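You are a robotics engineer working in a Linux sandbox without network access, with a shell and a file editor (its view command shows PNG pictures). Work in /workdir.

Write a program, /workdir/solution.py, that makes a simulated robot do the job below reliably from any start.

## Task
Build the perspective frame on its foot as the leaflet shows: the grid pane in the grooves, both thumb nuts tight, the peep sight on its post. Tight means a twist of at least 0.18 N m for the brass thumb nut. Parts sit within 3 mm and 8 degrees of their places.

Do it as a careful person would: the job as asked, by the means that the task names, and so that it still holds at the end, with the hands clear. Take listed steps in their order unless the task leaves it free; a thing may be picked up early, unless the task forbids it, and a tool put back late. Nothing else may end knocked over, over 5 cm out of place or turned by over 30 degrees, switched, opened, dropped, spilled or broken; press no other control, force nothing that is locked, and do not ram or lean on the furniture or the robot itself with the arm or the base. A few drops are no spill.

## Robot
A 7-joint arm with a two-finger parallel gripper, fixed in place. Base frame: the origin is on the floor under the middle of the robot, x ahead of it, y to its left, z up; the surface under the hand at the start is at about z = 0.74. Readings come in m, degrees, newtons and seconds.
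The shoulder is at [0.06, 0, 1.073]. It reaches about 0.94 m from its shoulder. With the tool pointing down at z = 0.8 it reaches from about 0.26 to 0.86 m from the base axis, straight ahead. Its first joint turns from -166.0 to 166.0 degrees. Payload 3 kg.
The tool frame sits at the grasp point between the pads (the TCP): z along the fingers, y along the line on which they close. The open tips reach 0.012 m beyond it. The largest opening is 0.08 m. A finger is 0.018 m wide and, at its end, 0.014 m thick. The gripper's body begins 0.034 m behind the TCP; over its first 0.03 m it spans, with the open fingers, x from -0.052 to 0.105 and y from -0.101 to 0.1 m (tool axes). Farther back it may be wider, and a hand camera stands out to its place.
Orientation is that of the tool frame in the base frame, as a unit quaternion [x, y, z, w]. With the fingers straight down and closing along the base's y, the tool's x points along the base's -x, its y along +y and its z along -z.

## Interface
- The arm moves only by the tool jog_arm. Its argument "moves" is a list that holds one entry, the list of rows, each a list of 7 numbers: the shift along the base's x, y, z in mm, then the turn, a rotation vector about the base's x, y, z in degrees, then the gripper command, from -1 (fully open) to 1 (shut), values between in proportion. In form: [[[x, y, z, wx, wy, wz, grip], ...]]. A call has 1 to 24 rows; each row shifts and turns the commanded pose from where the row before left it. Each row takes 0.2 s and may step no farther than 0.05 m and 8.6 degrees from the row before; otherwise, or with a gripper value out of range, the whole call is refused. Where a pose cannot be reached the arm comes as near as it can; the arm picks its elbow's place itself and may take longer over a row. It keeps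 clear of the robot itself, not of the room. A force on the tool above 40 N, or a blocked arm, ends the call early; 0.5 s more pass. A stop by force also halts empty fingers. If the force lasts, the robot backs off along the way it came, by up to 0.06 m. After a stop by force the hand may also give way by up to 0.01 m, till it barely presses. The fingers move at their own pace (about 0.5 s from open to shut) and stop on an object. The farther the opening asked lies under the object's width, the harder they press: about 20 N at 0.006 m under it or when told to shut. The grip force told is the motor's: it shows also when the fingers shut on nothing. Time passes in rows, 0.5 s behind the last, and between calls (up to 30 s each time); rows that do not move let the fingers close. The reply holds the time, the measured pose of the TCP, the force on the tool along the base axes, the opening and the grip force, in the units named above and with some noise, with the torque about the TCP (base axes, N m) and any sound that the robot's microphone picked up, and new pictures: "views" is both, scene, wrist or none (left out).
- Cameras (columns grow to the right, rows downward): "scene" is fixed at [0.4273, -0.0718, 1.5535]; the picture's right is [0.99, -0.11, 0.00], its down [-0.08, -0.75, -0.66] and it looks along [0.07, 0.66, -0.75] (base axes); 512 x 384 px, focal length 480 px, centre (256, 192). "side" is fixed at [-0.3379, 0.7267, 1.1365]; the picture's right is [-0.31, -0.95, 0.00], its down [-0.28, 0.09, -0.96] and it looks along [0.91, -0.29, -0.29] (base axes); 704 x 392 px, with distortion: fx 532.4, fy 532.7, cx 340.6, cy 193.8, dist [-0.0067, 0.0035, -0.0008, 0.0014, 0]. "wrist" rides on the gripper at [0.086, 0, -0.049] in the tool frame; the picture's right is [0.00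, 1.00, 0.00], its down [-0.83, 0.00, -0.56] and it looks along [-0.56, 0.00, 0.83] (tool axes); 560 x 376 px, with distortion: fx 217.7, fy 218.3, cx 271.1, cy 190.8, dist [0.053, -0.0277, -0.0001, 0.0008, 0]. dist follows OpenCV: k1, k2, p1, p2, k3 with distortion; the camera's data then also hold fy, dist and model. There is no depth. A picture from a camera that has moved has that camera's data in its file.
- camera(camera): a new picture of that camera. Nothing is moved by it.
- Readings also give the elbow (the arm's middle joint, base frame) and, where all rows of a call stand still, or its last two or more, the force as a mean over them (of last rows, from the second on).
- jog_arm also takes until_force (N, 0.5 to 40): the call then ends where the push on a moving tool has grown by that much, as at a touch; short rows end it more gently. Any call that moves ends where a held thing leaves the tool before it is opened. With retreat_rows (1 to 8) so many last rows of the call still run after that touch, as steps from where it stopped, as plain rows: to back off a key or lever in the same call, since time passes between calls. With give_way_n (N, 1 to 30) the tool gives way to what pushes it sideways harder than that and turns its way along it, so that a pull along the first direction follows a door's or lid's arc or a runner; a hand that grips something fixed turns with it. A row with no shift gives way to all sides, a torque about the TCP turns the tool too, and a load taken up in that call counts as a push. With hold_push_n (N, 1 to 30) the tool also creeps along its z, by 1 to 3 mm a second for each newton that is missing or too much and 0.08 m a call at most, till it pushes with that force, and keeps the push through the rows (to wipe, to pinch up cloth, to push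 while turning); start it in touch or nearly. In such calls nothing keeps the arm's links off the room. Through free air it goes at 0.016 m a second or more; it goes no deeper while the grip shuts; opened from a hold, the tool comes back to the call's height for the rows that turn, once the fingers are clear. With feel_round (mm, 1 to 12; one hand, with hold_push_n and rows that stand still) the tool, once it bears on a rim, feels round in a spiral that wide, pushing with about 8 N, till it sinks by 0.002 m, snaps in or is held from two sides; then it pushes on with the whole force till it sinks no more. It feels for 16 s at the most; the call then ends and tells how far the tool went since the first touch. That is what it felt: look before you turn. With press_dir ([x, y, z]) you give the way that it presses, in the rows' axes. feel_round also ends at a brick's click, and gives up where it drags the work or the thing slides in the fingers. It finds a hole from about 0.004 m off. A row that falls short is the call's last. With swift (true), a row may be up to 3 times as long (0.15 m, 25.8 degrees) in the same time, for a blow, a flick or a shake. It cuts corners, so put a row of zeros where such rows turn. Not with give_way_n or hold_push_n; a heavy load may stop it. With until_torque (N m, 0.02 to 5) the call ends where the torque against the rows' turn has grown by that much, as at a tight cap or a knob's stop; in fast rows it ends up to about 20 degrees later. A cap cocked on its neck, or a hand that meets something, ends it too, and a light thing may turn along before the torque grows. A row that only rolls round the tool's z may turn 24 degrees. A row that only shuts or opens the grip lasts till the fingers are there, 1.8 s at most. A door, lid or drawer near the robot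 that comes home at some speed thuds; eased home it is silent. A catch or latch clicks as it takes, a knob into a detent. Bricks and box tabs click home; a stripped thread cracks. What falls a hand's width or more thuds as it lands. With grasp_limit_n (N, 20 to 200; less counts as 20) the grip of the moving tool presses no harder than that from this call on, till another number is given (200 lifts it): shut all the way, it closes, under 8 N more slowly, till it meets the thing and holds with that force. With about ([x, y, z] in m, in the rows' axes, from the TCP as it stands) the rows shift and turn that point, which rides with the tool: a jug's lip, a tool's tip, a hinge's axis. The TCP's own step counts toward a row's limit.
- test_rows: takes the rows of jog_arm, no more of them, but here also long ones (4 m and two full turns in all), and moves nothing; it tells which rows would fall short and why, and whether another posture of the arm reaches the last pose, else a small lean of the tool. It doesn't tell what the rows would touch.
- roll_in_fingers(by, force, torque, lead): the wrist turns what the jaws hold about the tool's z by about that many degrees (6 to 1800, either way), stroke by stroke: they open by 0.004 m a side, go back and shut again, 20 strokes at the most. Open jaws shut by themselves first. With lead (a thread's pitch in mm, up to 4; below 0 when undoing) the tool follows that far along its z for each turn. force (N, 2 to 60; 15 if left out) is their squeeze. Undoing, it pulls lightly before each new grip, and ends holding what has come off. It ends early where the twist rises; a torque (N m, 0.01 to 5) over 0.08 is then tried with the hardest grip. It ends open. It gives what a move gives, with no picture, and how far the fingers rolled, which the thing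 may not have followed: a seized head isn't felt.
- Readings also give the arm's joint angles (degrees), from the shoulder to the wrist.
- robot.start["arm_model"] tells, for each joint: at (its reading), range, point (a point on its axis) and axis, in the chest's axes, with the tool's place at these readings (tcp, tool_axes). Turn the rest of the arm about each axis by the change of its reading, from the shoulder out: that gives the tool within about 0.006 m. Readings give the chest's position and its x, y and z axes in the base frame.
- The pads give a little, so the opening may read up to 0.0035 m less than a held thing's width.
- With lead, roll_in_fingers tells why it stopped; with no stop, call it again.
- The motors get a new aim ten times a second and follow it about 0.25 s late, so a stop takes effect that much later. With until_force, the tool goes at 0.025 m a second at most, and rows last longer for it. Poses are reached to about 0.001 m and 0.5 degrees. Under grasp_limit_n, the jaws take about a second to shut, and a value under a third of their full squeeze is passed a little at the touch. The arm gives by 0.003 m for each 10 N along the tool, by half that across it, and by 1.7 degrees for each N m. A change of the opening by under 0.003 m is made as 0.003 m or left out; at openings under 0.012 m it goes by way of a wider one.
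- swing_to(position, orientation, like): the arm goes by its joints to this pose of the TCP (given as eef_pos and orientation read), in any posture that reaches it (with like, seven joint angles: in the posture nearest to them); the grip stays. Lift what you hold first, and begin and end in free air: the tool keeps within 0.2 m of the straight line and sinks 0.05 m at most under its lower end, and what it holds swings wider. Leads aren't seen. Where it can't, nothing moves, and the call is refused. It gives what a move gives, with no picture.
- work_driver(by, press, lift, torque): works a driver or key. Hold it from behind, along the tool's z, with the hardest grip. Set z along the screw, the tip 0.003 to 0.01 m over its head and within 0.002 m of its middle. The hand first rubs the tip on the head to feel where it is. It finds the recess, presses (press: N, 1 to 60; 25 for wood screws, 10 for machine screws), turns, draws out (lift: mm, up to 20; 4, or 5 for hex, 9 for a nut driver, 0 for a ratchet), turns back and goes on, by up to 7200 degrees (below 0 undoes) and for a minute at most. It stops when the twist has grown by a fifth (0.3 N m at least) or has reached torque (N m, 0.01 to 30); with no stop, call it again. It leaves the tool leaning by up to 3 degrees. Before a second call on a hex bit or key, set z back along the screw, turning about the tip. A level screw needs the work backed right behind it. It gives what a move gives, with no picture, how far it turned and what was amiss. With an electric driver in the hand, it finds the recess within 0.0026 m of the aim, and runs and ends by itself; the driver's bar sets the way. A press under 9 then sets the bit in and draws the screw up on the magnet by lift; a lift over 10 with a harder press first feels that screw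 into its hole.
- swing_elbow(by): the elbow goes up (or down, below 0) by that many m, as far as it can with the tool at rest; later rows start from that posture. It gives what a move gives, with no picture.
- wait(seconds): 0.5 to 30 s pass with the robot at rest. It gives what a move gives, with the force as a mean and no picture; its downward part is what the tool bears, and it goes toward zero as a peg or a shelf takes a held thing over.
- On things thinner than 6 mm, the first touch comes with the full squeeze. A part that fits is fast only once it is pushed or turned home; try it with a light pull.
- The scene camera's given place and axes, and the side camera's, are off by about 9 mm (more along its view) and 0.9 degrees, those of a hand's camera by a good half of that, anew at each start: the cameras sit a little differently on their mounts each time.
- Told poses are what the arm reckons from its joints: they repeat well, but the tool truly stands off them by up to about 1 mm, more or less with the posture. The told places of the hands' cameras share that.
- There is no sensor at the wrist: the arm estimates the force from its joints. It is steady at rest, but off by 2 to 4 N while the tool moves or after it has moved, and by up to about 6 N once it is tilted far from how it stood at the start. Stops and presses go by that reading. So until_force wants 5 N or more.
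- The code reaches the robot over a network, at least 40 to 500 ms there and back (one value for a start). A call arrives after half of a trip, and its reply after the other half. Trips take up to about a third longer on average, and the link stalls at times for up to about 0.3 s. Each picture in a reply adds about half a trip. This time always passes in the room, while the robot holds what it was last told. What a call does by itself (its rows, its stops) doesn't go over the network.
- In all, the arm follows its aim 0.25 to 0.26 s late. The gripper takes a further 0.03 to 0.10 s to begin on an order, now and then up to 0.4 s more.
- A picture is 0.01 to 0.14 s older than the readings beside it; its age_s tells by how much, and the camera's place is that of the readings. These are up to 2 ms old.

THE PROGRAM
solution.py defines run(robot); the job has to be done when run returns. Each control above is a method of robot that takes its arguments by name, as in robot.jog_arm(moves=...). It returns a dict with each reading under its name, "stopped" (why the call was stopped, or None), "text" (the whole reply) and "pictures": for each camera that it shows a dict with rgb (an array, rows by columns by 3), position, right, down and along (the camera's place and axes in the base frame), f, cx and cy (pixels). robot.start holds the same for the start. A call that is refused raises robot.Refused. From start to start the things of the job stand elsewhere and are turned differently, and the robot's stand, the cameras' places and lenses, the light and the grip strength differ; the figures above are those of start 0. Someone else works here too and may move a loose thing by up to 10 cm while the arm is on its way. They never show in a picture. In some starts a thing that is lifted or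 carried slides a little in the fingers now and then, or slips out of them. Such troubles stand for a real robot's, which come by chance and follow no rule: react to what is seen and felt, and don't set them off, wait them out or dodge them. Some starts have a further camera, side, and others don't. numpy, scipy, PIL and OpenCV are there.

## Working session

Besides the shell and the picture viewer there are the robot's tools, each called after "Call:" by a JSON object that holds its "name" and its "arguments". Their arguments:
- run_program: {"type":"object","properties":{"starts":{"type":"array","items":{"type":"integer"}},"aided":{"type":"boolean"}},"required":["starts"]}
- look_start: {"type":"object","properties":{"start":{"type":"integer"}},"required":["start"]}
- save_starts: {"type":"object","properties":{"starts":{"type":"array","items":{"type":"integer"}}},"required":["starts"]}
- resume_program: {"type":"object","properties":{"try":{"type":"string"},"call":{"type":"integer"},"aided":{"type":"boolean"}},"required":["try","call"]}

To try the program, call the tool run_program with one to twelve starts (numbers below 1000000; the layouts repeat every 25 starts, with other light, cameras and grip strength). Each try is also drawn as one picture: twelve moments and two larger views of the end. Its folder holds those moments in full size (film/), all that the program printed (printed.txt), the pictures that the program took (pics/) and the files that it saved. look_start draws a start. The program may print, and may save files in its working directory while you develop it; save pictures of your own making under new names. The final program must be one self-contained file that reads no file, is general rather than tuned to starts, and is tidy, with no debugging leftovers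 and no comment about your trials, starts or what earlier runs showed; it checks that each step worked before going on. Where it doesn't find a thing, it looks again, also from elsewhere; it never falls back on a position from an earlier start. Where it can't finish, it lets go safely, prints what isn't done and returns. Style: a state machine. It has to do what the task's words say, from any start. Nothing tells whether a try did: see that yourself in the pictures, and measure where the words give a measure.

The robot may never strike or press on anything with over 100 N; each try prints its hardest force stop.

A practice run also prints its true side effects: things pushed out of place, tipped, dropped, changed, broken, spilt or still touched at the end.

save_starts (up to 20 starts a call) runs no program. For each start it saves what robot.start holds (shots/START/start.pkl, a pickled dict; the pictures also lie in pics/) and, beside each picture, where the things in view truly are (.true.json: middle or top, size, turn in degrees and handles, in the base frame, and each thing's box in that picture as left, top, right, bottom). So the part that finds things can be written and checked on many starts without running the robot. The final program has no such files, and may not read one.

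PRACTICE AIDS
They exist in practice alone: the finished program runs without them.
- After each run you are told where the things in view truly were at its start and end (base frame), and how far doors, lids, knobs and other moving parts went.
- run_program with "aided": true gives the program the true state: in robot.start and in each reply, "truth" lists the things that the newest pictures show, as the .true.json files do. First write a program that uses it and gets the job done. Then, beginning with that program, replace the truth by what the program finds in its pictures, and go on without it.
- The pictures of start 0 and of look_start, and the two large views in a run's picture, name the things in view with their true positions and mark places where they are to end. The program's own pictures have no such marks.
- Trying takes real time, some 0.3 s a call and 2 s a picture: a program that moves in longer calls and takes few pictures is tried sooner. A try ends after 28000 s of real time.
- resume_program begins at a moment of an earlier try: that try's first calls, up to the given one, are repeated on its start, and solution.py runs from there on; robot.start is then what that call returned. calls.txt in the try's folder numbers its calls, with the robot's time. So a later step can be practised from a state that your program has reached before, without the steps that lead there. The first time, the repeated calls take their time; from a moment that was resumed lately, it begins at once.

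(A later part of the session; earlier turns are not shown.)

```bash
cd /workdir; cat src/e_plan.py
```

```text
# --------------------------------------------------------------------------------------
# Planning: which grasp, where to set a part down for a better one, and which way to go
# --------------------------------------------------------------------------------------
HOVER = 15 * MM
APPROACH = 45 * MM
SAG = 25 * MM
SLACKS = (2.2 * MM, 1.2 * MM, 0.3 * MM)
DETOUR = 45
FULL_BITE = 21
PALM_POINTS = PALM.skin(7 * MM)
FINGER_TIPS = np.array(list(itertools.product((9, -9), (3.5, -3.5, 17.5, -17.5), (12,)))) * MM
PARKING = [(x, y) for x in (-70, 0, 70) for y in (-25, -62)] + [(x, y) for x in (-200, 200) for y in (-100, -30)]
PARKING += [(x, -230) for x in (-150, 0, 150)] + [(-85, -80), (0, -82), (85, -80)]
STANDING = [(0, -128), (0, -142), (0, -35), (0, -190), (0, -230), (120, -230), (-120, -230)]


@functools.lru_cache(maxsize=None)
def finger_points(opening):
    return finger_shape(opening).skin(2.5 * MM)


class Grasps:
    """Ways to hold a kind of part: tool poses in its axes, jaw widths, and how poor a hold each gives.

    Grasps that differ only by one of the part's twins have the same family, a number among the founders.
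    """

    def __init__(self, kind):
        poses, widths = [], []
        asides = (0, 4, -4, 8, -8) if kind.shape.radius < 30 * MM else (0,)
        for axis, width, points in kind.grips:
            pointing = Y if abs(axis[2]) > 0.5 else -Z
            for closing, pitch in itertools.product((axis, -axis), np.arange(0, 360, 7.5)):
                axes = np.c_[np.cross(closing, pointing), closing, pointing] @ turn(Y, pitch)[:3, :3]
                for point, aside, back in itertools.product(points, asides, (0, 3, 6, 9, 12, 14.5, 17)):
                    poses.append(pose((point + axes @ [aside, 0, -back]) * MM, axes))
                    widths.append(width * MM)
        poses, widths = np.array(poses), np.array(widths)

        def met(outline, beyond):
            points = np.stack(np.meshgrid(*outline), -1).reshape(-1, 3) * MM
            reach = (widths[:, None, None] / 2 + beyond * MM) * Y
            return np.array([kind.shape.holds(carry(poses, points + side * reach)).sum(1) for side in (1, -1)])

        area = 4 * met((np.arange(-8, 9, 2), 0, np.arange(-7, 12, 2)), -0.8).min(0)
        fitting = (area >= 20) & ~met((np.linspace(-10, 10, 7), 0, np.linspace(-8, 13, 7)), 1).any(0)
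        middle = carry(inverse(poses), kind.shape.middle[None])[:, 0]
        costs = 2 * (1 - area / area.max()) + 150 / np.maximum(area, 1) + np.linalg.norm(middle, axis=1) / 0.05
        if kind is RAIL:
            ends = carry(inverse(poses @ CAMERA_MOUNT), kind.shape.middle + np.outer([108, -108], X) * MM)
            in_view = (np.abs(ends[..., 1]) < 0.78 * ends[..., 2]) & (np.linalg.norm(ends, axis=2) < 0.11)
            costs += 4 * ~in_view.any(1)
        self.founders = poses[fitting]
        poses = np.vstack([twin @ self.founders for twin in kind.twins])
        distinct = np.unique(np.round(poses.reshape(-1, 16) + 1e-7, 4), axis=0, return_index=True)[1]
        self.poses, self.family = poses[distinct], distinct % len(self.founders)
        self.widths, self.costs = widths[fitting][self.family], costs[fitting][self.family]


grasps_of = functools.lru_cache(maxsize=None)(Grasps)


@functools.lru_cache(maxsize=None)
def pinches():
    """Ways to pinch an edge of the pane with the jaws askew, raise it until they are square to it, and reach deeper.

    Returns the tool's and the pane's poses along each way (in the pane's first axes), the jaw widths, and the costs.
    """
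    length, thickness, height = PANE_SIZE
    edges = [(spot(x, 0, height, 180) @ POINTING_DOWN, height, (0, 20, -20)) for x in np.linspace(-66, 66, 7)]
    edges += [(spot(end * length / 2, 0, z, 180) @ POINTING_DOWN @ turn(Y, -90 * end), length, (30 * end, 45 * end))
              for end in (1, -1) for z in (94, 76)]
    found = []
    for (edge, across, pitches), askew, bite in itertools.product(edges, range(-70, 71, 5), (FULL_BITE, 15, 11, 8, 5)):
        raised, slope = np.r_[np.linspace(0, askew, 7), askew], math.cos(math.radians(askew))
        hinged = [edge @ shift(z=across * MM) @ turn(X, angle) @ shift(z=-across * MM) for angle in raised]
        gapes, bites = bite * np.tan(np.radians(askew - raised)), [bite] * 7 + [FULL_BITE]
        for pitch in pitches:
            corner = 9 * abs(math.sin(math.radians(pitch)))
            if bite - corner > 4 and bite / slope < 27:
                tip = 12 * math.cos(math.radians(pitch)) + corner
                tools = [frame @ turn(X, askew - angle) @ spot(0, gape / 2, depth - tip) @ turn(Y, pitch)
                         for frame, angle, gape, depth in zip(hinged, raised, gapes, bites)]
                found.append((tools, hinged @ inverse(edge), (abs(gapes[0]) + thickness / slope) * MM,
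                              60 / (bite - corner) + (askew / 13) ** 2 + abs(pitch) / 10 + abs(edge[0, 3]) / 0.04))
    return [np.array(column) for column in zip(*found)]


def withdrawal(tool):
    """The way, as near to straight up as may be, by which open fingers leave a part without touching it."""
    return unit(Z - tool[2, 1] * tool[:3, 1])


class Planner:
    """Plans the way of one part to its seat, or of the empty hand, among the other things as they stand now."""

    def __init__(self, linkage, bench, part=None, seat=None):
        self.linkage, self.bench, self.seat = linkage, bench, seat
        self.part, self.kind = part, part and part.kind
        self.relief = Relief(bench.board, bench.things(part))
        self.slack = SLACKS[0]

    def effort(self, tools, lift):
        """How hard it is to bring the tool down to these poses from lift above; infinite if it can't be done."""
        efforts = np.full(len(tools), np.inf)
        able = np.flatnonzero(slant(tools) < 72)
        able = able[self.relief.gaps(carry(tools[able], PALM.hull)).min(1, initial=1) > 4 * MM]
        if len(able):
            raised = tools[able]
            raised[:, 2, 3] += np.broadcast_to(lift, len(tools))[able]
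            (low, low_strain), (high, high_strain) = self.linkage.posture(tools[able]), self.linkage.posture(raised)
            smooth = np.abs(low[:, 6] - high[:, 6]) < 100
            efforts[able] = np.where(smooth, low_strain + high_strain + (slant(raised) / 22) ** 2, np.inf)
        return efforts

    def hand_clear(self, tools, opening):
        return (self.relief.gaps(carry(tools, finger_points(opening)), 1).min() > self.slack
                and self.relief.gaps(carry(tools, PALM_POINTS), 5).min() > 2 * MM + self.slack)

    def open_to(self, tool, place, width, spares=(18, 12, 7)):
        """The opening with which the hand can come to, or leave, the part at this place; None if there is none."""
        way = np.array([pose(withdrawal(tool) * back * MM) @ tool for back in (0, 8, 18, 30, 45)])
        skin = None
        for spare in spares:
            opening = round(width + spare * MM, 3)
            if self.hand_clear(way[::2], opening):
                if skin is None:
                    skin = carry(inverse(way) @ place, self.kind.skin).reshape(-1, 3)
                    skin = skin[(skin[:, 2] < 15 * MM) & (np.abs(skin[:, 1]) < 0.11)]
                    if PALM.holds(skin, 2 * MM).any():
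                        return None
                if not finger_shape(opening).holds(skin, 1.5 * MM).any():
                    return opening
        return None

    def within_reach(self, tool):
        """The pose, drawn towards the shoulder as far as it takes to reach it, and its posture; None if it can't be."""
        inward = unit((self.linkage.shoulder - tool[:3, 3]) * [1, 1, 0])
        tools = np.array([pose(inward * way * MM) @ tool for way in range(0, 151, 10)])
        joints, strain = self.linkage.posture(tools)
        index = np.argmin(strain + np.arange(len(tools)) / 2)
        return (tools[index], joints[index]) if np.isfinite(strain[index]) else None

    def free(self, tools, cloud, berth):
        return self.relief.gaps(carry(tools, cloud), berth).min() > berth * MM / 2

    def route(self, start, joints, goal, opening, load):
        """A way to the goal: straight up, a swing of the joints, straight down. load: points that ride along.

        Returns the poses before and after the swing and the postures there, or None.
        """
        cloud = np.vstack([PALM_POINTS[::2], finger_points(opening)[::7], load])
        goal_joints, strain = self.linkage.posture(goal)
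        if not np.isfinite(strain[0]):
            return None
        rises = (0, 0.03, 0.07, 0.12, 0.18, 0.25)
        ends = [[(end, posture) if rise == 0 else self.within_reach(shift(z=rise) @ end) for rise in rises]
                for end, posture in ((start, joints), (goal, goal_joints[0]))]
        for first, last in sorted(itertools.product(range(len(rises)), repeat=2), key=sum):
            if not ends[0][first] or not ends[1][last]:
                continue
            (top, top_joints), (over, over_joints) = ends[0][first], ends[1][last]
            if max(abs(top_joints[6] - joints[6]), abs(over_joints[6] - goal_joints[0, 6])) > 100:
                continue
            swing = self.linkage.forward(np.linspace(top_joints, over_joints, 25))[0]
            legs = [np.linspace(low, high, 12)[2:] for low, high in ((start, top), (goal, over))]
            sagging = self.relief.gaps(carry(swing, load), 16).min(initial=SAG) < SAG
            if not sagging and self.free(swing, cloud, 16) and all(self.free(leg, cloud, 2) for leg in legs):
                return top, over, top_joints, over_joints
        return None

    def viewpoints(self, point, count, seen_from=()):
        """Tool poses from which the camera has a clear view of the point, from sides as different as may be."""
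        tools = np.array([pose(point) @ turn(Z, heading) @ turn(Y, pitch) @ POINTING_DOWN @ shift(z=-distance * MM)
                          for heading in range(0, 360, 20) for pitch in (15, -5, -22) for distance in (100, 150)])
        eyes = (tools @ CAMERA_MOUNT)[:, :3, 3]
        rays = point + np.linspace(0.15, 1, 30)[:, None, None] * (eyes - point)
        costs = self.effort(tools, 0) + np.linalg.norm(eyes - point, axis=1) / 0.05 + 8 * (self.relief.gaps(rays, 5).min(0) < 0)
        costs[self.relief.gaps(carry(tools, np.vstack([PALM_POINTS[::2], finger_points(FULL_OPENING)[::9]])), 16).min(1) < HOVER] = np.inf
        directions, used, chosen = unit(eyes - point), [unit(eye - point) for eye in seen_from], []
        for _ in range(count):
            total = costs + sum(12 * ramp(directions @ direction, 0.5, 1) for direction in used)
            if np.isfinite(total.min()):
                chosen.append(tools[total.argmin()])
                used.append(directions[total.argmin()])
        return chosen

    def lift(self, place):
        """How far the part has to rise from this place to be free of its holder."""
        return HOVER - min(0, self.relief.gaps(carry(place, self.kind.skin), 3).min())

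    def seatings(self, holds):
        """For each hold: the effort of seating the part, by twin and lean, and the tool poses down in the seat."""
        seat = self.seat
        options = list(itertools.product(self.kind.twins, self.leans))
        efforts, tools = [], []
        for twin, lean in options:
            tools.append(self.bench.foot @ seat.course(0, lean) @ twin @ holds)
            effort = np.full(len(holds), 0.7 * lean ** 2 if self.kind in (SILL, RAIL) else 2.5 * lean)
            if self.kind is NUT:
                effort[(np.linalg.norm(holds[:, :2, 3], axis=1) > 1.5 * MM) | (slant(holds) > 4)] = np.inf
            effort[slant(tools[-1]) > self.part.steepest] = np.inf
            able = np.isfinite(effort)
            effort[able] += self.effort(tools[-1][able], seat.depth + HOVER)
            bottom = carry(inverse(twin @ holds), np.zeros((1, 3)))[:, 0]
            view = np.abs(np.sum(unit(bottom - CAMERA_MOUNT[:3, 3]) * tools[-1][:, 2, :3], 1))
            efforts.append(effort + 4 * ramp(view, 0.93, 0.99) * (self.kind in (STILE, POST)))
        return options, np.array(efforts), np.array(tools)

    def leans(self):
        """The leans to try: none if the seat is in easy reach, or if the hand can lean without the part."""
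        seat = self.seat
        over = self.bench.foot @ seat.course(seat.depth + HOVER) @ shift(z=seat.guide) @ POINTING_DOWN
        easy = self.linkage.posture(over)[1][0] < 2
        return (0,) if easy or not (seat.guide or self.kind is NUT) else np.arange(0, 6.1 if self.kind is SILL else 11, 1.5)

    def seating(self, hold, width, joints=None):
        """The easiest way, from these joint angles, to seat a part held like this: (twin, lean, opening), or None."""
        options, efforts, tools = self.seatings(hold[None])
        if joints is not None:
            efforts[:, 0] += np.abs(self.linkage.posture(tools[:, 0])[0][:, 6] - joints[6]) / 120
        for index in np.argsort(efforts[:, 0])[:np.isfinite(efforts).sum()]:
            tool = tools[index, 0]
            opening = self.hand_clear(tool, round(width, 3)) and self.open_to(tool, tool @ inverse(hold), width, (10, 7, 15))
            if opening:
                return (*options[index], opening)
        return None

    def seating_efforts(self):
        """The least effort of seating the part with each of its grasps, not counting close shaves."""
        grasps = grasps_of(self.kind)
        return self.seatings(grasps.founders)[1].min(0)[grasps.family]

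    def pickings(self, place, further, rolls):
        """Ways to pick the part up at this place, easiest first: (effort, grasp number, tool pose, opening).

        further is what each grasp will cost afterwards. The jaws may stand askew to the part by the rolls.
        """
        grasps = grasps_of(self.kind)
        useful = np.flatnonzero(np.isfinite(further))
        rolls = [0, *rolls, *np.negative(rolls)]
        tools = np.vstack([place @ grasps.poses[useful] @ turn(X, roll) for roll in rolls])
        efforts = np.ravel([(grasps.costs + further)[useful] + abs(roll) for roll in rolls])
        closed = np.tile(grasps.widths[useful], len(rolls))[:, None, None] / 2 * np.sign(FINGER_TIPS) * Y
        efforts[self.relief.gaps(carry(tools, FINGER_TIPS + closed)).min(1) < self.slack] = np.inf
        able = np.isfinite(efforts)
        efforts[able] += self.effort(tools[able], max(APPROACH, self.lift(place)))
        order = (index for index in np.argsort(efforts)[:np.isfinite(efforts).sum()] if further[useful[index % len(useful)]] < np.inf)
        for index in itertools.islice(order, 900):
            number = useful[index % len(useful)]
            opening = self.open_to(tools[index], place, grasps.widths[number])
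            if opening:
                yield efforts[index], number, tools[index], opening

    def direct_picking(self, place):
        """The easiest picking from which the part can go straight to its seat, or None."""
        grasps, efforts = grasps_of(self.kind), self.seating_efforts
        for picking in self.pickings(place, efforts, (4, 8, 13, 17, 21) if self.kind is PANE else (4, 8, 13)):
            number = picking[1]
            if self.seating(grasps.poses[number], grasps.widths[number]):
                return picking
            efforts[grasps.family == grasps.family[number]] = np.inf
        return None

    def parking_places(self):
        """Steady poses of the part on free, level patches."""
        places = np.array([self.bench.board @ spot(x, y, 0, heading) @ rest @ pose(-self.kind.shape.middle)
                           for x, y in PARKING for heading in range(0, 360, 30) for rest in self.kind.rests])
        places = self.relief.settle(places, self.kind.skin)
        points = carry(places, self.kind.skin)
        floor = points[..., 2].min(1, keepdims=True)
        level = np.abs(points[..., 2] - self.relief.gaps(points, 10) - floor).max(1) < 1 * MM
        level &= np.mean(np.abs(points[..., 2] - self.relief.gaps(points) - floor) < 1 * MM, 1) > 0.9
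        beside_mortise = np.linalg.norm(carry(inverse(self.bench.foot), points)[..., :2] - [0, MORTISE_Y * MM], axis=2).min(1)
        return places[level & ((beside_mortise > 15 * MM) | (self.kind in (SILL, RAIL)))]

    def detour(self, places):
        """What it costs to go on from places that are not the last stop: more, the further from upright they are."""
        upright = np.max([(places @ twin)[..., 2, 2] for twin in self.kind.twins], 0)
        return DETOUR * (2 - upright)

    def promise(self):
        """Roughly what it costs to take the part to its seat from each parking place."""
        grasps, places = grasps_of(self.kind), self.parking_places
        costs = self.seating_efforts + grasps.costs
        best = np.argsort(costs)[:np.isfinite(costs).sum()]
        best = best[::1 + len(best) // 150]
        tools = (places[:, None] @ grasps.poses[best]).reshape(-1, 4, 4)
        efforts = self.effort(tools, HOVER)
        efforts[self.relief.gaps(carry(tools, finger_shape(0.04).hull)).min(1) < 1 * MM] = np.inf
        direct = (efforts.reshape(len(places), -1) + costs[best]).min(1, initial=np.inf)
        return np.where(direct < DETOUR, direct, self.detour(places))

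    def parkings(self, hold, width):
        """Ways to set down a part that is held like this, easiest first: (effort, place number, tool pose, opening).

        A part that will topple onto its place may be let go leaning, and then a little above it.
        """
        places, hull = self.parking_places, self.kind.shape.hull
        if self.kind is NUT:
            hold = turn(Z, -math.degrees(math.atan2(hold[1, 1], hold[0, 1]))) @ hold
        axes = places[:, :3, 0] if self.kind in (SILL, RAIL) else unit(places[:, :3, :3] @ hold[:3, 1] * [1, 1, 0])
        centres = stack(carry(places, self.kind.shape.middle[None])[:, 0], 0 * axes)
        tips = np.arange(-80, 81, 5)[:, None]
        poses = np.array([centres @ stack(0 * axes, axes * np.radians(tip)) @ inverse(centres) @ places for tip in tips])
        halves = np.split(np.diff(-carry(poses, hull)[..., 2].min(-1), axis=0) * np.sign(tips[1:] - 1), 2)
        limits = [5 * np.cumprod(half > 0, 0).sum(0) + 0.1 for half in (halves[0][::-1], halves[1])]
        squat, share = np.minimum(*limits) > 40, np.abs(tips) / np.where(tips < 0, *limits)
        tip, number = np.nonzero(share < np.where(squat, 0.82, 0.3))
        tools = self.relief.settle(poses[tip, number], hull) @ hold
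        drops = np.max([np.zeros(len(tools)), 7 * MM - self.relief.gaps(carry(tools, PALM.hull), 5).min(1),
                        2.5 * MM - self.relief.gaps(carry(tools, finger_shape(round(width + 7 * MM, 3)).hull), 2).min(1)], 0)
        tools[:, 2, 3] += drops
        efforts = np.where(drops <= np.where(squat[number], 25, 1) * MM, drops / MM, np.inf)
        efforts += self.promise[number] + 10 * share[tip, number] ** 2
        able = np.isfinite(efforts)
        efforts[able] += self.effort(tools[able], APPROACH)
        for index in np.argsort(efforts)[:min(60, np.isfinite(efforts).sum())]:
            opening = self.open_to(tools[index], tools[index] @ inverse(hold), width, (12, 7))
            if opening:
                yield efforts[index], number[index], tools[index], opening

    def parking(self, hold, width):
        """The easiest way to set the part down where it can be taken on from: (effort, place, tool pose, opening)."""
        for _ in range(8):
            effort, number, tool, opening = next(self.parkings(hold, width), (None,) * 4)
            if effort is None:
                break
            place = self.parking_places[number]
            if self.promise[number] >= DETOUR or self.direct_picking(place):
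                return effort, place, tool, opening
            self.promise[number] = self.detour(place)
        return None

    def standing(self, hold):
        """The easiest place to stand the pane on its edge while the hand goes from this hold to the middle, or None."""
        places = np.array([self.bench.board @ spot(x, y, 0, heading) for x, y in STANDING for heading in (0, 180)])
        places = self.relief.settle(places, PANE.skin)
        edge = carry(places, np.outer(np.linspace(-100, 100, 50), X) * MM)
        level = np.maximum(np.abs(self.relief.gaps(edge, 8)), np.abs(self.relief.gaps(edge))).max(1) < 1 * MM
        efforts = self.effort(places @ hold, APPROACH) + self.effort(places @ PANE_HOLD, APPROACH)
        for index in np.argsort(efforts + np.linspace(0, 3, len(places)))[:np.isfinite(efforts).sum()]:
            if level[index] and self.hand_clear(between(places[index] @ hold, places[index] @ PANE_HOLD, 0.02), 0.02):
                return places[index]
        return None

    def sinks(self, places):
        """How much deeper the part would be in other things at any of these places than it is at the first."""
        gaps = self.relief.gaps(carry(places, self.kind.skin[::3])).min(1)
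        return min(0, gaps[0]) - gaps.min()

    def pinching(self, place):
        """The easiest way to get hold of a fallen pane: (tool poses along the way, hold at its end, opening), or None."""
        tools, panes, widths, costs = pinches()
        options = []
        for start in place @ PANE.twins:
            firsts, lasts = start @ tools[:, 0], start @ tools[:, -2]
            tips = carry(firsts, FINGER_TIPS + widths[:, None, None] / 2 * np.sign(FINGER_TIPS) * Y)
            able = np.flatnonzero((self.relief.gaps(tips).min(1) > SLACKS[-1]) & ((lasts - firsts)[:, 2, 3] > -1 * MM))
            efforts = costs[able] + self.effort(firsts[able], APPROACH) + self.effort(lasts[able], APPROACH)
            efforts += sum(15 * ramp(np.linalg.norm(firsts[able, :3, 3] - miss, axis=1), 0.05, 0) for miss in self.part.misses)
            options += [(effort, number, start) for effort, number in zip(efforts, able) if effort < np.inf]
        options.sort(key=operator.itemgetter(0))
        for self.slack, (_, number, start) in itertools.product(SLACKS[1:], options[:500]):
            way, hold = start @ tools[number], inverse(panes[number, -1]) @ tools[number, -1]
            opening = self.sinks(start @ panes[number]) < 5 * MM and self.open_to(way[0], start, widths[number], (16, 11, 8))
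            if opening and self.hand_clear(way[1:], round(widths[number], 3)) and self.standing(hold) is not None:
                return way, hold, opening
        return None

    def dragging(self, place):
        """The shortest slide that makes an edge of a flat pane overhang: (tool pose on the pane, slide), or None."""
        middle = carry(place, PANE.shape.middle)
        tools = np.array([pose(middle + 14 * MM * Z) @ turn(Z, heading) @ turn(Y, pitch) @ POINTING_DOWN
                          for heading in range(0, 360, 15) for pitch in (0, 15, -15)])
        for way, heading in itertools.product((20, 35, 50, 70, 100, 140), range(0, 360, 45)):
            slide = pose((self.bench.board @ turn(Z, heading))[:3, 0] * way * MM)
            goal = self.relief.settle(slide @ PANE.levelled(place), PANE.skin)
            borne = self.relief.gaps(carry(goal, PANE.shape.middle + np.array([X, -X, Z, -Z]) * 15 * MM)).max() < 4 * MM
            if borne and self.sinks(np.linspace(place, slide @ place, 12)) < 3 * MM:
                efforts = self.effort(tools, APPROACH) + self.effort(slide @ tools, APPROACH)
                tool = next((tool for tool in tools[np.argsort(efforts)[:np.isfinite(efforts).sum()]]
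                             if self.free(np.linspace(tool, slide @ tool, 8), PALM_POINTS, 8)), None)
                if tool is not None and self.pinching(goal):
                    return tool, slide
        return None

    def indirect_picking(self, place, to_beat):
        """The easiest picking that leads on by way of a parking place, if it takes less effort than to_beat."""
        grasps, best = grasps_of(self.kind), None
        further = np.zeros(len(grasps.poses))
        for effort, number, tool, opening in itertools.islice(self.pickings(place, further, (4, 8, 13, 20, 28)), 30):
            if to_beat <= effort + 12:
                break
            parking = self.parking(grasps.poses[number], grasps.widths[number])
            if parking and effort + parking[0] + 8 < to_beat:
                to_beat = effort + parking[0] + 8
                best = to_beat, number, tool, opening
                DEBUG.via = parking  # DEBUG
            for twin in self.kind.twins:
                further[np.abs(grasps.poses - twin @ grasps.poses[number])[:, :3, :3].max((1, 2)) < 0.24] = np.inf
        return best

    def picking(self, place, may_park):
        """The easiest picking that leads to the seat, with as much room round the fingers as can be had."""
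        for bound, self.slack in itertools.product((2 * DETOUR, np.inf), SLACKS):
            best = self.direct_picking(place)
            if may_park:
                best = self.indirect_picking(place, best[0] if best else bound) or best
            if best:
                return best
        return None
```

```bash
cd /workdir; grep -n "def pane_shift" -A28 src/c_vision.py; sed -n 460,475p runs/037_start463/debug.txt | cut -c1-200; grep -n "PANE" src/b_models.py
```

```text
202:def pane_shift(picture, place):
203-    """How far the pane stands along its length from this place, judged by both corners of the end under the camera."""
204-    shifts = np.arange(-25, 25, 0.1)
205-    steepness = np.linalg.norm(cv2.Sobel(picture.tone, -1, 0, 1, scale=0.25), axis=2) / (picture.tone.mean(2) + 20)
206-    merit = -np.abs(shifts) / 100
207-    for level in (0, PANE_SIZE[2]):
208-        corners = np.stack(np.meshgrid(PANE_SIZE[0] / 2 + shifts, np.linspace(-1, 1, 5), level), -1)[:, :, 0]
209-        pixels, covered = picture.project(carry(place, corners * MM))
210-        contrast = (cv2.remap(steepness, pixels.astype(np.float32), None, cv2.INTER_LINEAR) * covered).mean(0)
211-        merit += np.sqrt(np.minimum(contrast, 0.5))
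212-        DEBUG.curves.append(contrast)  # DEBUG
213-    return shifts[merit.argmax()] * MM
214-
215-
216-def grid_squares(picture, faintest):
217-    """The largest patch of grid squares in the picture: their columns and rows, and the sight lines to their middles."""
218-    grey = cv2.resize(np.log(picture.tone.mean(2) + 8), None, fx=2, fy=2)
219-    strokes = cv2.morphologyEx(grey, cv2.MORPH_BLACKHAT, np.ones((9, 9))) > faintest
220-    lens = np.vstack([np.c_[np.diag(picture.focal), picture.centre], Z])
221-    outlines, middles, areas = [], [], []
222-    for contour in cv2.findContours(np.uint8(strokes), cv2.RETR_LIST, cv2.CHAIN_APPROX_SIMPLE)[0]:
223-        hull, moments = cv2.convexHull(contour), cv2.moments(contour)
224-        if cv2.contourArea(contour, True) > max(80, 0.7 * cv2.contourArea(hull)):
225-            points = np.vstack([cv2.approxPolyDP(hull, 0.05 * cv2.arcLength(hull, True), True)[:, 0],
226-                                np.array([moments["m10"], moments["m01"]]) / moments["m00"]])
227-            sights = cv2.undistortPoints(points[:, None] / 2 - 0.25, lens, picture.bend)[:, 0]
228-            outlines.append(sights[:-1])
229-            middles.append(sights[-1])
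230-            areas.append(moments["m00"])
  standing (-0.0,-128.0,12.0) z[0. 0. 1.] x-0 (-75.4,-128.0,88.0) z[ 0.87  0.   -0.5 ] x-0
   .275 t556 [ 32.1 -34.  254.9] F [-3.1 -0.4  0.6] T [-0.1  -0.27 -0.09] op 3.8 26 q [ 44  17   1 117  57  24 -39]  
   .276 t559 [ -75.2 -128.   368.1] F [-1.7  1.4 -1.9] T [-0.17 -0.09  0.05] op 3.8 26 q [ 73  20  -1  95 -51  98 -54]  
   .277 t570 [ -75.7 -127.6  118.4] F [-1.1  1.5  0.6] T [-0.14  0.2   0.13] op 3.8 26 q [ 70  40   0  99 -52  82 -36]  
   .278 t572 [ -75.6 -127.8   97.4] F [-0.9  1.8  0. ] T [-0.08  0.05  0.05] op 3.8 26 q [ 70  43   0  98 -52  81 -35]  
   .279 t574 [ -75.9 -127.4   89.5] F [-0.5  1.1  0.9] T [-0.11  0.04  0.23] op 3.8 26 q [ 70  44   0  97 -52  81 -35] stopped in row 7: the force on the tool changed by as much as was asked; the comm
   .280 t574 [ -75.5 -128.3   89.8] F [-0.3  1.6  0.6] T [-0.08  0.06  0.11] op 12.8 0 q [ 70  44   0  98 -52  81 -34]  
   .281 t577 [   7.4 -128.6  111. ] F [-0.2 -0.6 -0.1] T [0.05 0.04 0.03] op 12.8 0 q [ 29  25  18 122 -13  35 -78]  
   .282 t578 [   7.9 -128.6  110.9] F [-0.1 -0.6  0.1] T [ 0.01  0.04 -0.03] op 3.8 26 q [ 29  25  18 122 -13  35 -78]  
   .283 t578 [   7.9 -128.6  110.9] F [-0.1 -0.6  0.1] T [-0.    0.04 -0.03] op 3.8 26 q [ 29  25  18 122 -13  35 -78]  
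      truth grid pane [  13.7 -128.1   66.6] yaw -180 tilt 0
  along -1.00
   .284 t579 [   8.1 -128.4  140.7] F [-1.1 -1.1 -2.4] T [ 0.07 -0.16  0.09] op 3.8 26 q [ 28  22  20 122 -12  38 -80]  
== carry the grid pane call 284 real 1021
  seating 0 0.014 (9.3,59.6,147.9) z[-0. -0. -1.] x-0
   .285 t580 [   8.1 -128.5  171.3] F [-0.4 -0.7 -2.7] T [ 0.01 -0.14 -0.01] op 3.8 26 q [ 27  18  21 122 -10  42 -81]  
19:PANE_SIZE = (163, 3.6, 109)
80:    shape = Shape(3).prism(centred(*PANE_SIZE[:2]), 0, PANE_SIZE[2])
138:PANE = Kind("grid pane", pane_shape(), "grid", [(X, 90)], ANY_WAY_ROUND,
140:            Shape(0.8).prism(centred(*PANE_SIZE[:2]), 0, PANE_SIZE[2]).finish())
149:           PANE: [spot(240, 90, 16)], POST: [spot(200, 0, 16)]}
165:        entering = (5 * MM, 12 * MM) if self.kind is PANE else (ROD_TIP, 3 * ROD_TIP)
187:            Seat("the grid pane", PANE, spot(0, ROD_Y, floor), STILE_HEIGHT, entry=8, guide=100),
202:PANE_HOLD = spot(8, 0, 99, 180) @ POINTING_DOWN
```

```bash
cd /workdir; sed -n 270,292p runs/037_start457/debug.txt | cut -c1-200; echo ...; sed -n 360,392p runs/037_start457/debug.txt | cut -c1-200; echo ======; sed -n 50,130p runs/037_start469/debug.txt | cut -c1-200
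```

```text
  opening 22.7
   .153 t379 [ 42.8 -52.3 101. ] F [-0.9  0.9 -0.2] T [ 0.04 -0.14 -0.09] op 22.7 22 q [ 46  33   3 113 103  33  43]  
== examine the right stile call 153 real 724
   .154 t380 [ 42.7 -52.2 100.8] F [-1.1  0.8 -0.2] T [ 0.02 -0.15 -0.1 ] op 22.7 22 q [ 46  33   3 113 103  33  42]  
      truth grooved stile [ 13.6 -25.5  89.2] yaw -132 tilt 90
  hold 0.87 [0.01 0.15 0.12 | -0.02 0.02 -0.00] slid 0.87 [-0.25 0.13 0.23 | -0.06 0.22 -0.03] 
== carry the right stile call 154 real 727
  seating 0 0.033 (87.8,48.9,142.3) z[ 0.    0.61 -0.79] x-90
   .155 t384 [ 87.9  48.7 357.6] F [ 0.5 -0.4 -2. ] T [0.11 0.02 0.02] op 22.7 22 q [ 48  20   0 101  -6  21   9]  
   .156 t388 [ 87.7  49.1 287.7] F [-0.1 -0.2 -1.9] T [0.14 0.   0.02] op 22.7 22 q [ 49  26  -1 104  -8  13  11]  
   .157 t389 [ 87.7  49.  287.8] F [-0.1 -0.2 -1.8] T [ 0.13 -0.01  0.01] op 22.7 22 q [ 49  26  -1 104  -8  13  11]  
      truth grooved stile [ 87.8  60.  248.2] yaw 0 tilt 0
  hold 0.93 [0.09 0.28 0.17 | 0.03 0.30 -0.01] slid 0.93 [0.47 0.29 0.04 | -0.01 0.02 -0.09] 
  foot 0.76 40 [0.02 -0.01 0.00 | 0.00 0.03 0.02]
== insert the right stile call 157 real 744
   .158 t390 [ 87.9  48.3 277.7] F [-0.5 -0.9 -2.3] T [ 0.21 -0.04  0.04] op 22.7 22 q [ 49  26  -1 105  -8  11  11]  
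  over     [-0.17 0.64 0.00 | -0.01 0.01 0.06] h 135.3 (5.3) lean 0.1 t 390 F [-0.5 -0.9 -2.3] 
== press the right stile call 158 real 745
   .159 t392 [ 88.   48.5 272.5] F [-1.4 -1.4 -1.5] T [ 0.18 -0.16  0.04] op 22.7 22 q [ 49  27  -1 105  -8  10  11] stopped in row 6: the force on the tool changed by as much as was asked; the comman
  lowered  [-0.40 0.49 -0.01 | 0.03 0.11 0.02] h 130.1 (0.1) lean 0.1 t 392 F [-1.4 -1.4 -1.5]  the force on the tool changed by
   .160 t397 [ 87.8  48.7 272.3] F [-1.6  0.9  4.3] T [ 0.11 -0.09 -0.02] op 22.7 22 q [ 49  27  -1 105  -9  10  11]  
  wiggled  [-0.04 -0.42 0.08 | -0.40 0.02 -0.01] h 129.9 (-0.1) lean 0.1 t 397 F [-1.6  0.9  4.3] 
   .161 t399 [ 87.7  48.2 272.2] F [-1.5 -1.5  0.6] T [ 0.03 -0.08 -0.06] op 22.7 22 q [ 49  27  -1 105  -9  10  11] stopped in row 5: the force on the tool changed by as much as was asked; the comman
...
   .195 t504 [ 51.  -95.8 184.5] F [ 0.1  0.4 -1.6] T [-0.1  -0.08 -0.1 ] op 79.6 0 q [ 56  20   0 116 -32  43 100]  
  guess stile ('0.67 0.67', '(85.0,-80.3,91.6) z[ 0. -0.  1.] x-119')
== choose the right stile call 195 real 954
== pick the right stile call 195 real 954
  picking 1.4 (85.0,-80.4,137.6) z[-0.  0. -1.] x-119 grasp [  0.   0. 101.] 0.018000000000000002 0.036 
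   .196 t508 [ 51.  -95.7 184.5] F [ 0.1  0.4 -1.6] T [-0.08 -0.08 -0.11] op 36.0 0 q [ 56  20   0 116 -32  43 100]  
   .197 t510 [ 84.8 -80.  183.3] F [-0.8  0.7 -0.2] T [-0.14 -0.16 -0.09] op 36.0 0 q [ 49  23   1 110  -1  47  34]  
   .198 t511 [ 84.7 -80.1 183.1] F [-0.6  0.6 -0.7] T [-0.13 -0.13 -0.07] op 36.0 0 q [ 49  23   1 110  -1  47  34]  
  refit 0.65 0.65 [0.11 -0.02 0.04 | 0.08 -0.10 -0.37] [-0.13 -0.19 -0.04 | 0.00 0.00 0.04]
   .199 t512 [ 84.8 -79.8 162.7] F [-0.6  2.1 -1. ] T [-0.21 -0.17 -0.13] op 36.0 0 q [ 49  25   1 110  -1  44  34]  
   .200 t514 [ 84.7 -80.5 137.4] F [ 0.9  0.9 -0.6] T [-0.14  0.04  0.08] op 36.0 0 q [ 48  27   1 111  -1  42  34]  
   .201 t515 [ 84.6 -80.4 137.5] F [ 0.8  1.1 -0.6] T [-0.15  0.05  0.09] op 17.6 22 q [ 48  27   1 111  -1  42  34]  
  opening 17.6
   .202 t517 [ 84.3 -80.  183.3] F [-0.1  2.6 -2.2] T [-0.34 -0.01 -0.1 ] op 17.6 22 q [ 48  23   1 110  -1  47  34]  
== examine the right stile call 202 real 966
   .203 t518 [ 84.3 -80.1 183. ] F [-0.2  2.5 -2.2] T [-0.31 -0.03 -0.11] op 17.6 22 q [ 48  23   1 110  -1  47  34]  
      truth grooved stile [ 85.  -80.  137.2] yaw 60 tilt 0
  hold 0.59 [-0.09 0.27 -0.24 | 0.23 -0.06 0.02] slid 0.59 [-0.44 0.25 -0.05 | 0.25 0.03 0.11] 
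== carry the right stile call 203 real 968
  seating 0 0.028 (87.2,59.4,149.4) z[ 0.  0. -1.] x180
   .204 t521 [ 88.4  39.3 363.8] F [-0.   2.  -0.8] T [-0.3  -0.17 -0.1 ] op 17.6 22 q [49 40 -1 55  0 85 93]  
   .205 t524 [ 87.3  59.5 294.7] F [-0.1  1.1 -1.5] T [-0.28 -0.18 -0.  ] op 17.6 22 q [49 45 -1 56  0 78 93]  
   .206 t526 [ 87.4  59.6 294.2] F [-0.2  0.9 -1.6] T [-0.25 -0.16 -0.  ] op 17.6 22 q [49 45 -1 56  0 78 93]  
  hold 0.64 [-0.13 0.25 -0.19 | 0.17 0.01 0.00] slid 0.64 [-0.75 0.23 0.14 | 0.19 0.17 0.02] 
  foot 0.92 141 [-0.01 -0.10 -0.11 | -0.01 0.00 0.03]
== insert the right stile call 206 real 982
   .207 t527 [ 87.2  59.2 284.4] F [ 1.3 -0.4 -0.2] T [-0.13 -0.07 -0.03] op 17.6 22 q [49 45 -1 58  0 77 93]  
  over     [-0.19 0.30 -0.00 | 0.03 0.01 0.25] h 135.1 (5.1) lean 0.1 t 527 F [ 1.3 -0.4 -0.2] 
== press the right stile call 207 real 983
   .208 t529 [ 87.   58.9 279.2] F [ 1.3 -0.6 -0.6] T [-0.12 -0.09 -0.01] op 17.6 22 q [49 45 -1 59  0 76 93] stopped in row 6: the force on the tool changed by as much as was asked; the commanded pos
  lowered  [-0.05 0.58 -0.00 | 0.03 0.01 0.25] h 129.9 (-0.1) lean 0.1 t 529 F [ 1.3 -0.6 -0.6]  the force on the tool changed by
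   .209 t534 [ 86.8  59.9 279.1] F [ 0.5 -0.4  3.9] T [-0.25 -0.06 -0.09] op 17.6 22 q [49 46 -1 58  0 76 93]  
  wiggled  [0.24 -0.52 0.00 | -0.08 -0.03 0.25] h 129.8 (-0.2) lean 0.1 t 534 F [ 0.5 -0.4  3.9] 
======
      truth peep sight [ 115.  -154.2   34.5] yaw -80 tilt 0
      truth brass thumb nut [291.5  48.4  19.6] yaw 85 tilt 0
      truth brass thumb nut [330.1 -65.5  19.6] yaw -177 tilt 0
      truth frame foot [ 0.7  0.2 95.5] yaw 0 tilt 0
      truth perspective frame leaflet [  1.2 264.6 133.5] yaw 0 tilt 0
  refit 0.83 0.72 [0.00 -0.19 0.14 | 0.00 -0.03 -0.05] [-0.04 -0.10 -0.22 | 0.00 0.00 -0.02]
   .24 t73 [-169.8  -28.3   52.6] F [ 1.5 -0.5  0.6] T [0.17 0.1  0.08] op 45.0 0 q [  61   49    1   88   -2   44 -162]  
   .25 t74 [-169.6  -29.3   27.9] F [1.  0.1 1.9] T [0.18 0.11 0.16] op 45.0 0 q [  60   51    2   87   -2   42 -162]  
   .26 t76 [-169.6  -29.3   28. ] F [ 1.  -0.3  2.4] T [0.25 0.12 0.16] op 26.3 41 q [  60   51    2   87   -2   42 -162]  
  opening 26.3
   .27 t78 [-169.9  -29.1   72.2] F [-0.3  0.7 -2.5] T [-0.04 -0.06 -0.2 ] op 26.3 41 q [  60   46    2   88   -2   46 -162]  
== examine the sill call 27 real 404
   .28 t79 [-170.   -29.1   72.8] F [ 0.1  0.1 -2.2] T [ 0.06 -0.04 -0.11] op 26.3 41 q [  60   46    2   88   -2   46 -162]  
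      truth lipped sill [-169.     0.5   66.5] yaw 90 tilt 0
  hold 0.68 [-0.00 0.17 -0.16 | 0.24 -0.01 -0.18] slid 0.69 [-0.07 0.18 -0.14 | 0.59 -0.01 -0.19] 
== carry the sill call 28 real 406
  seating 0 0.036 (-29.0,59.9,51.7) z[-0. -0. -1.] x-0
   .29 t81 [-169.3  -28.7  252.9] F [ 0.6 -0.6 -0.2] T [ 0.06 -0.06  0.03] op 26.3 41 q [  59   32    4   85   -2   63 -162]  
   .30 t84 [-28.5  60.1 238.3] F [-0.4 -0.4 -0.7] T [ 0.04 -0.07 -0.04] op 26.3 41 q [ 50  47  -1  61   1  72 -86]  
   .31 t86 [-29.2  59.8 209.2] F [ 0.8 -1.3  2.5] T [ 0.16 -0.17  0.05] op 26.3 40 q [ 50  48  -1  63   0  69 -85]  
   .32 t86 [-29.3  59.7 209.2] F [ 1.3 -0.9  2.4] T [ 0.13 -0.15  0.05] op 26.3 40 q [ 50  48  -1  63   0  69 -85]  
      truth lipped sill [  0.8  59.5 198.5] yaw 0 tilt 7
  other 0.62 [6.50 0.19 2.18 | -0.24 -6.87 -0.07]
  hold 0.19 [-0.00 -0.14 0.29 | -0.08 -0.58 -0.06] slid 0.62 [6.50 0.19 2.18 | -0.24 -6.87 -0.07] SLID
  foot 0.96 97 [-0.16 -0.03 0.11 | 0.00 0.01 0.03]
== carry the sill call 32 real 421
== park the sill call 32 real 421
  parking True (31.1,-7.2,53.4) z[-0.1  -0.06 -0.99] x-150 (-0.0,-25.0,45.5) z[ 0. -0.  1.] x-150
   .33 t89 [-28.7  59.7 238.8] F [ 0.6  0.6 -0.7] T [ 0.1   0.01 -0.03] op 26.3 40 q [ 50  47   0  61   0  72 -85]  
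   .34 t93 [ 31.1  -7.6 277.8] F [ 1.1  0.2 -0.5] T [0.1  0.17 0.  ] op 26.3 41 q [44 31 -1 81  6 71 56]  
   .35 t101 [31.1 -7.5 98.4] F [1.1 0.6 1. ] T [0.08 0.05 0.21] op 26.3 40 q [44 44  0 88  7 52 54]  
   .36 t103 [31.1 -7.4 61.6] F [0.2 0.5 1.2] T [0.02 0.08 0.03] op 26.3 40 q [44 48  0 87  7 49 54]  
   .37 t104 [31.3 -7.5 53.3] F [-0.2 -0.2  2.1] T [ 0.17 -0.04  0.23] op 26.3 41 q [44 49  1 86  7 49 54]  
   .38 t105 [31.2 -7.6 53.3] F [-0.3  0.   1.7] T [ 0.2  -0.16  0.21] op 38.2 0 q [44 49  1 86  7 49 54]  
   .39 t106 [30.8 -8.  97.9] F [ 1.6  0.5 -0.2] T [0.15 0.12 0.14] op 38.2 0 q [44 44  0 88  7 52 54]  
== find the sill call 39 real 445
   .40 t108 [ -0.5 -33.4 144.9] F [1.1 1.1 0.6] T [-0.06 -0.06  0.03] op 38.2 0 q [ 47  32   1 104  -2  40   9]  
   .41 t109 [ -0.5 -33.3 144.8] F [0.9 0.8 0.6] T [-0.03 -0.07  0.03] op 80.1 0 q [ 47  32   1 104  -2  40  10]  
   .42 t110 [ -0.5 -33.3 144.8] F [0.9 1.1 0.5] T [-0.06 -0.07  0.03] op 80.1 0 q [ 47  32   1 104  -2  40  10]  
      truth lipped sill [  6.4 -22.5  45.5] yaw -150 tilt 0
   .43 t115 [  0.6 -16.3 175.1] F [ 1.1 -0.4 -0.7] T [ 0.02  0.09 -0.06] op 80.1 0 q [  45   36    3   88   -1   60 -172]  
   .44 t116 [  0.8 -16.8 145.7] F [ 0.1 -0.   0.5] T [ 0.14 -0.1  -0.09] op 80.1 0 q [  45   39    3   89   -2   57 -171]  
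   .45 t117 [  0.9 -17.  145.3] F [-0.6  0.3 -0.3] T [-0.04 -0.13  0.02] op 80.1 0 q [  45   39    3   89   -2   57 -171]  
   .46 t120 [ 54.7 -40.  214.4] F [ 0.3  1.4 -0.8] T [-0.11  0.16  0.09] op 80.1 0 q [ 38  26   1 102  27  52 -98]  
   .47 t120 [ 54.7 -39.5 185.2] F [ 1.9 -0.4  0.5] T [ 0.21  0.12 -0.03] op 80.1 0 q [  37   28    2  103   28   49 -100]  
   .48 t121 [ 54.6 -39.9 184.7] F [ 1.3 -0.3 -0.4] T [0.22 0.11 0.01] op 80.1 0 q [  38   28    2  103   28   49 -100]  
  guess sill ('0.60 0.60', '(0.0,-25.7,45.8) z[ 0. -0.  1.] x-150')
== choose the sill call 48 real 463
== pick the sill call 48 real 463
  picking 1.4 (24.7,-11.4,51.8) z[-0.  0. -1.] x-150 grasp [-28.5   0.   15. ] 0.0268 0.045 
   .49 t126 [ 54.6 -39.9 184.8] F [ 1.3 -0.3 -0.3] T [0.21 0.11 0.01] op 45.0 0 q [  38   28    2  103   28   49 -100]  
   .50 t130 [ 24.8 -11.8  97.1] F [ 1.1 -1.  -0.3] T [ 0.26  0.05 -0.08] op 45.0 0 q [46 42  0 93  0 45 60]  
   .51 t131 [ 24.8 -11.9  97. ] F [ 1.4 -1.  -0.5] T [ 0.27  0.07 -0.07] op 45.0 0 q [46 42  0 93  0 45 60]  
  refit 0.60 0.59 [0.54 -0.02 -0.04 | 0.21 0.04 -0.02] [-0.02 -0.07 -0.17 | -0.00 -0.00 0.01]
   .52 t132 [ 24.  -11.7  77. ] F [-0.2 -0.8  0.4] T [ 0.12 -0.06 -0.01] op 45.0 0 q [46 44  0 92  0 44 60]  
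   .53 t134 [ 23.8 -12.   50.9] F [-0.5  0.2  1.8] T [ 0.04 -0.04  0.24] op 45.0 0 q [46 47  0 92  0 42 60]  
   .54 t136 [ 23.8 -11.9  51.3] F [0.3 1.  0.5] T [ 0.03 -0.08  0.08] op 26.3 41 q [46 47  0 92  0 42 60]  
  opening 26.3
   .55 t138 [ 23.9 -11.9  96.5] F [ 1.   0.1 -2.4] T [ 0.01  0.03 -0.19] op 26.3 41 q [46 42  0 93  0 46 60]  
== examine the sill call 55 real 478
   .56 t139 [ 23.8 -11.8  96.4] F [ 0.8 -0.  -2.3] T [ 0.04  0.02 -0.21] op 26.3 41 q [46 42  0 93  0 46 60]  
      truth lipped sill [  6.3 -22.5  90.5] yaw -150 tilt 0
  hold 0.60 [-0.02 0.23 -0.38 | -0.01 -0.07 0.09] slid 0.60 [-0.23 0.23 -0.43 | -0.05 -0.08 0.09] 
== carry the sill call 56 real 480
  seating 0 0.036 (27.9,59.5,50.9) z[-0. -0. -1.] x-180
   .57 t141 [ 24.  -10.8 275.7] F [ 0.9 -1.1  0.5] T [ 0.23 -0.05  0.  ] op 26.3 41 q [46 28  0 87  0 65 60]  
   .58 t143 [ 27.   59.8 237.2] F [ 1.3 -1.7 -0.1] T [0.37 0.06 0.  ] op 26.3 41 q [46 46 -2 63  1 71 90]  
   .59 t146 [ 28.1  59.7 208.2] F [1.1 1.7 1.3] T [-0.12  0.12  0.19] op 26.3 40 q [46 48 -2 65  1 68 90]  
   .60 t146 [ 28.1  59.7 208.1] F [1.1 1.6 1.3] T [-0.09  0.12  0.19] op 26.3 41 q [46 48 -2 65  1 68 90]  
      truth lipped sill [  7.2  60.2 202.5] yaw -180 tilt 0
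  hold 0.56 [-0.01 0.23 -0.35 | 0.12 -0.13 0.07] slid 0.57 [-0.00 0.25 -0.46 | 0.42 -0.21 0.06] 
  foot 0.95 85 [0.27 -0.14 -0.09 | 0.00 -0.00 -0.04]
== insert the sill call 60 real 489
   .61 t148 [ 28.1  59.6 197.7] F [ 0.1 -0.1 -0.1] T [ 0.06 -0.1   0.08] op 26.3 41 q [46 48 -2 66  1 66 90]  
  over     [-0.12 0.20 -0.02 | 0.08 -0.04 0.19] h 146.9 (4.9) lean 0.0 t 148 F [ 0.1 -0.1 -0.1] 
== press the sill call 61 real 490
   .62 t149 [ 28.3  59.5 192.8] F [ 0.4 -0.6  1. ] T [ 0.15 -0.01  0.09] op 26.3 41 q [46 48 -2 67  1 65 90] stopped in row 5: the force on the tool changed by as much as was asked; the commanded pos 
  lowered  [0.09 0.13 -0.02 | 0.08 -0.04 0.19] h 142.0 (0.0) lean 0.0 t 149 F [ 0.4 -0.6  1. ]  the force on the tool changed by
   .63 t150 [ 28.3  59.5 192.8] F [ 0.6 -0.8  1.1] T [ 0.13 -0.01  0.1 ] op 26.3 41 q [46 48 -2 67  1 65 90] stopped in row 3: the force on the tool changed by as much as was asked; the commanded pos 
  lowered  [0.09 0.13 -0.02 | 0.08 -0.04 0.19] h 142.0 (0.0) lean 0.0 t 150 F [ 0.6 -0.8  1.1]  the force on the tool changed by
   .64 t151 [ 28.3  59.5 192.8] F [ 0.5 -0.4  0.8] T [0.13 0.02 0.11] op 26.3 41 q [46 48 -2 67  1 65 90]  
```

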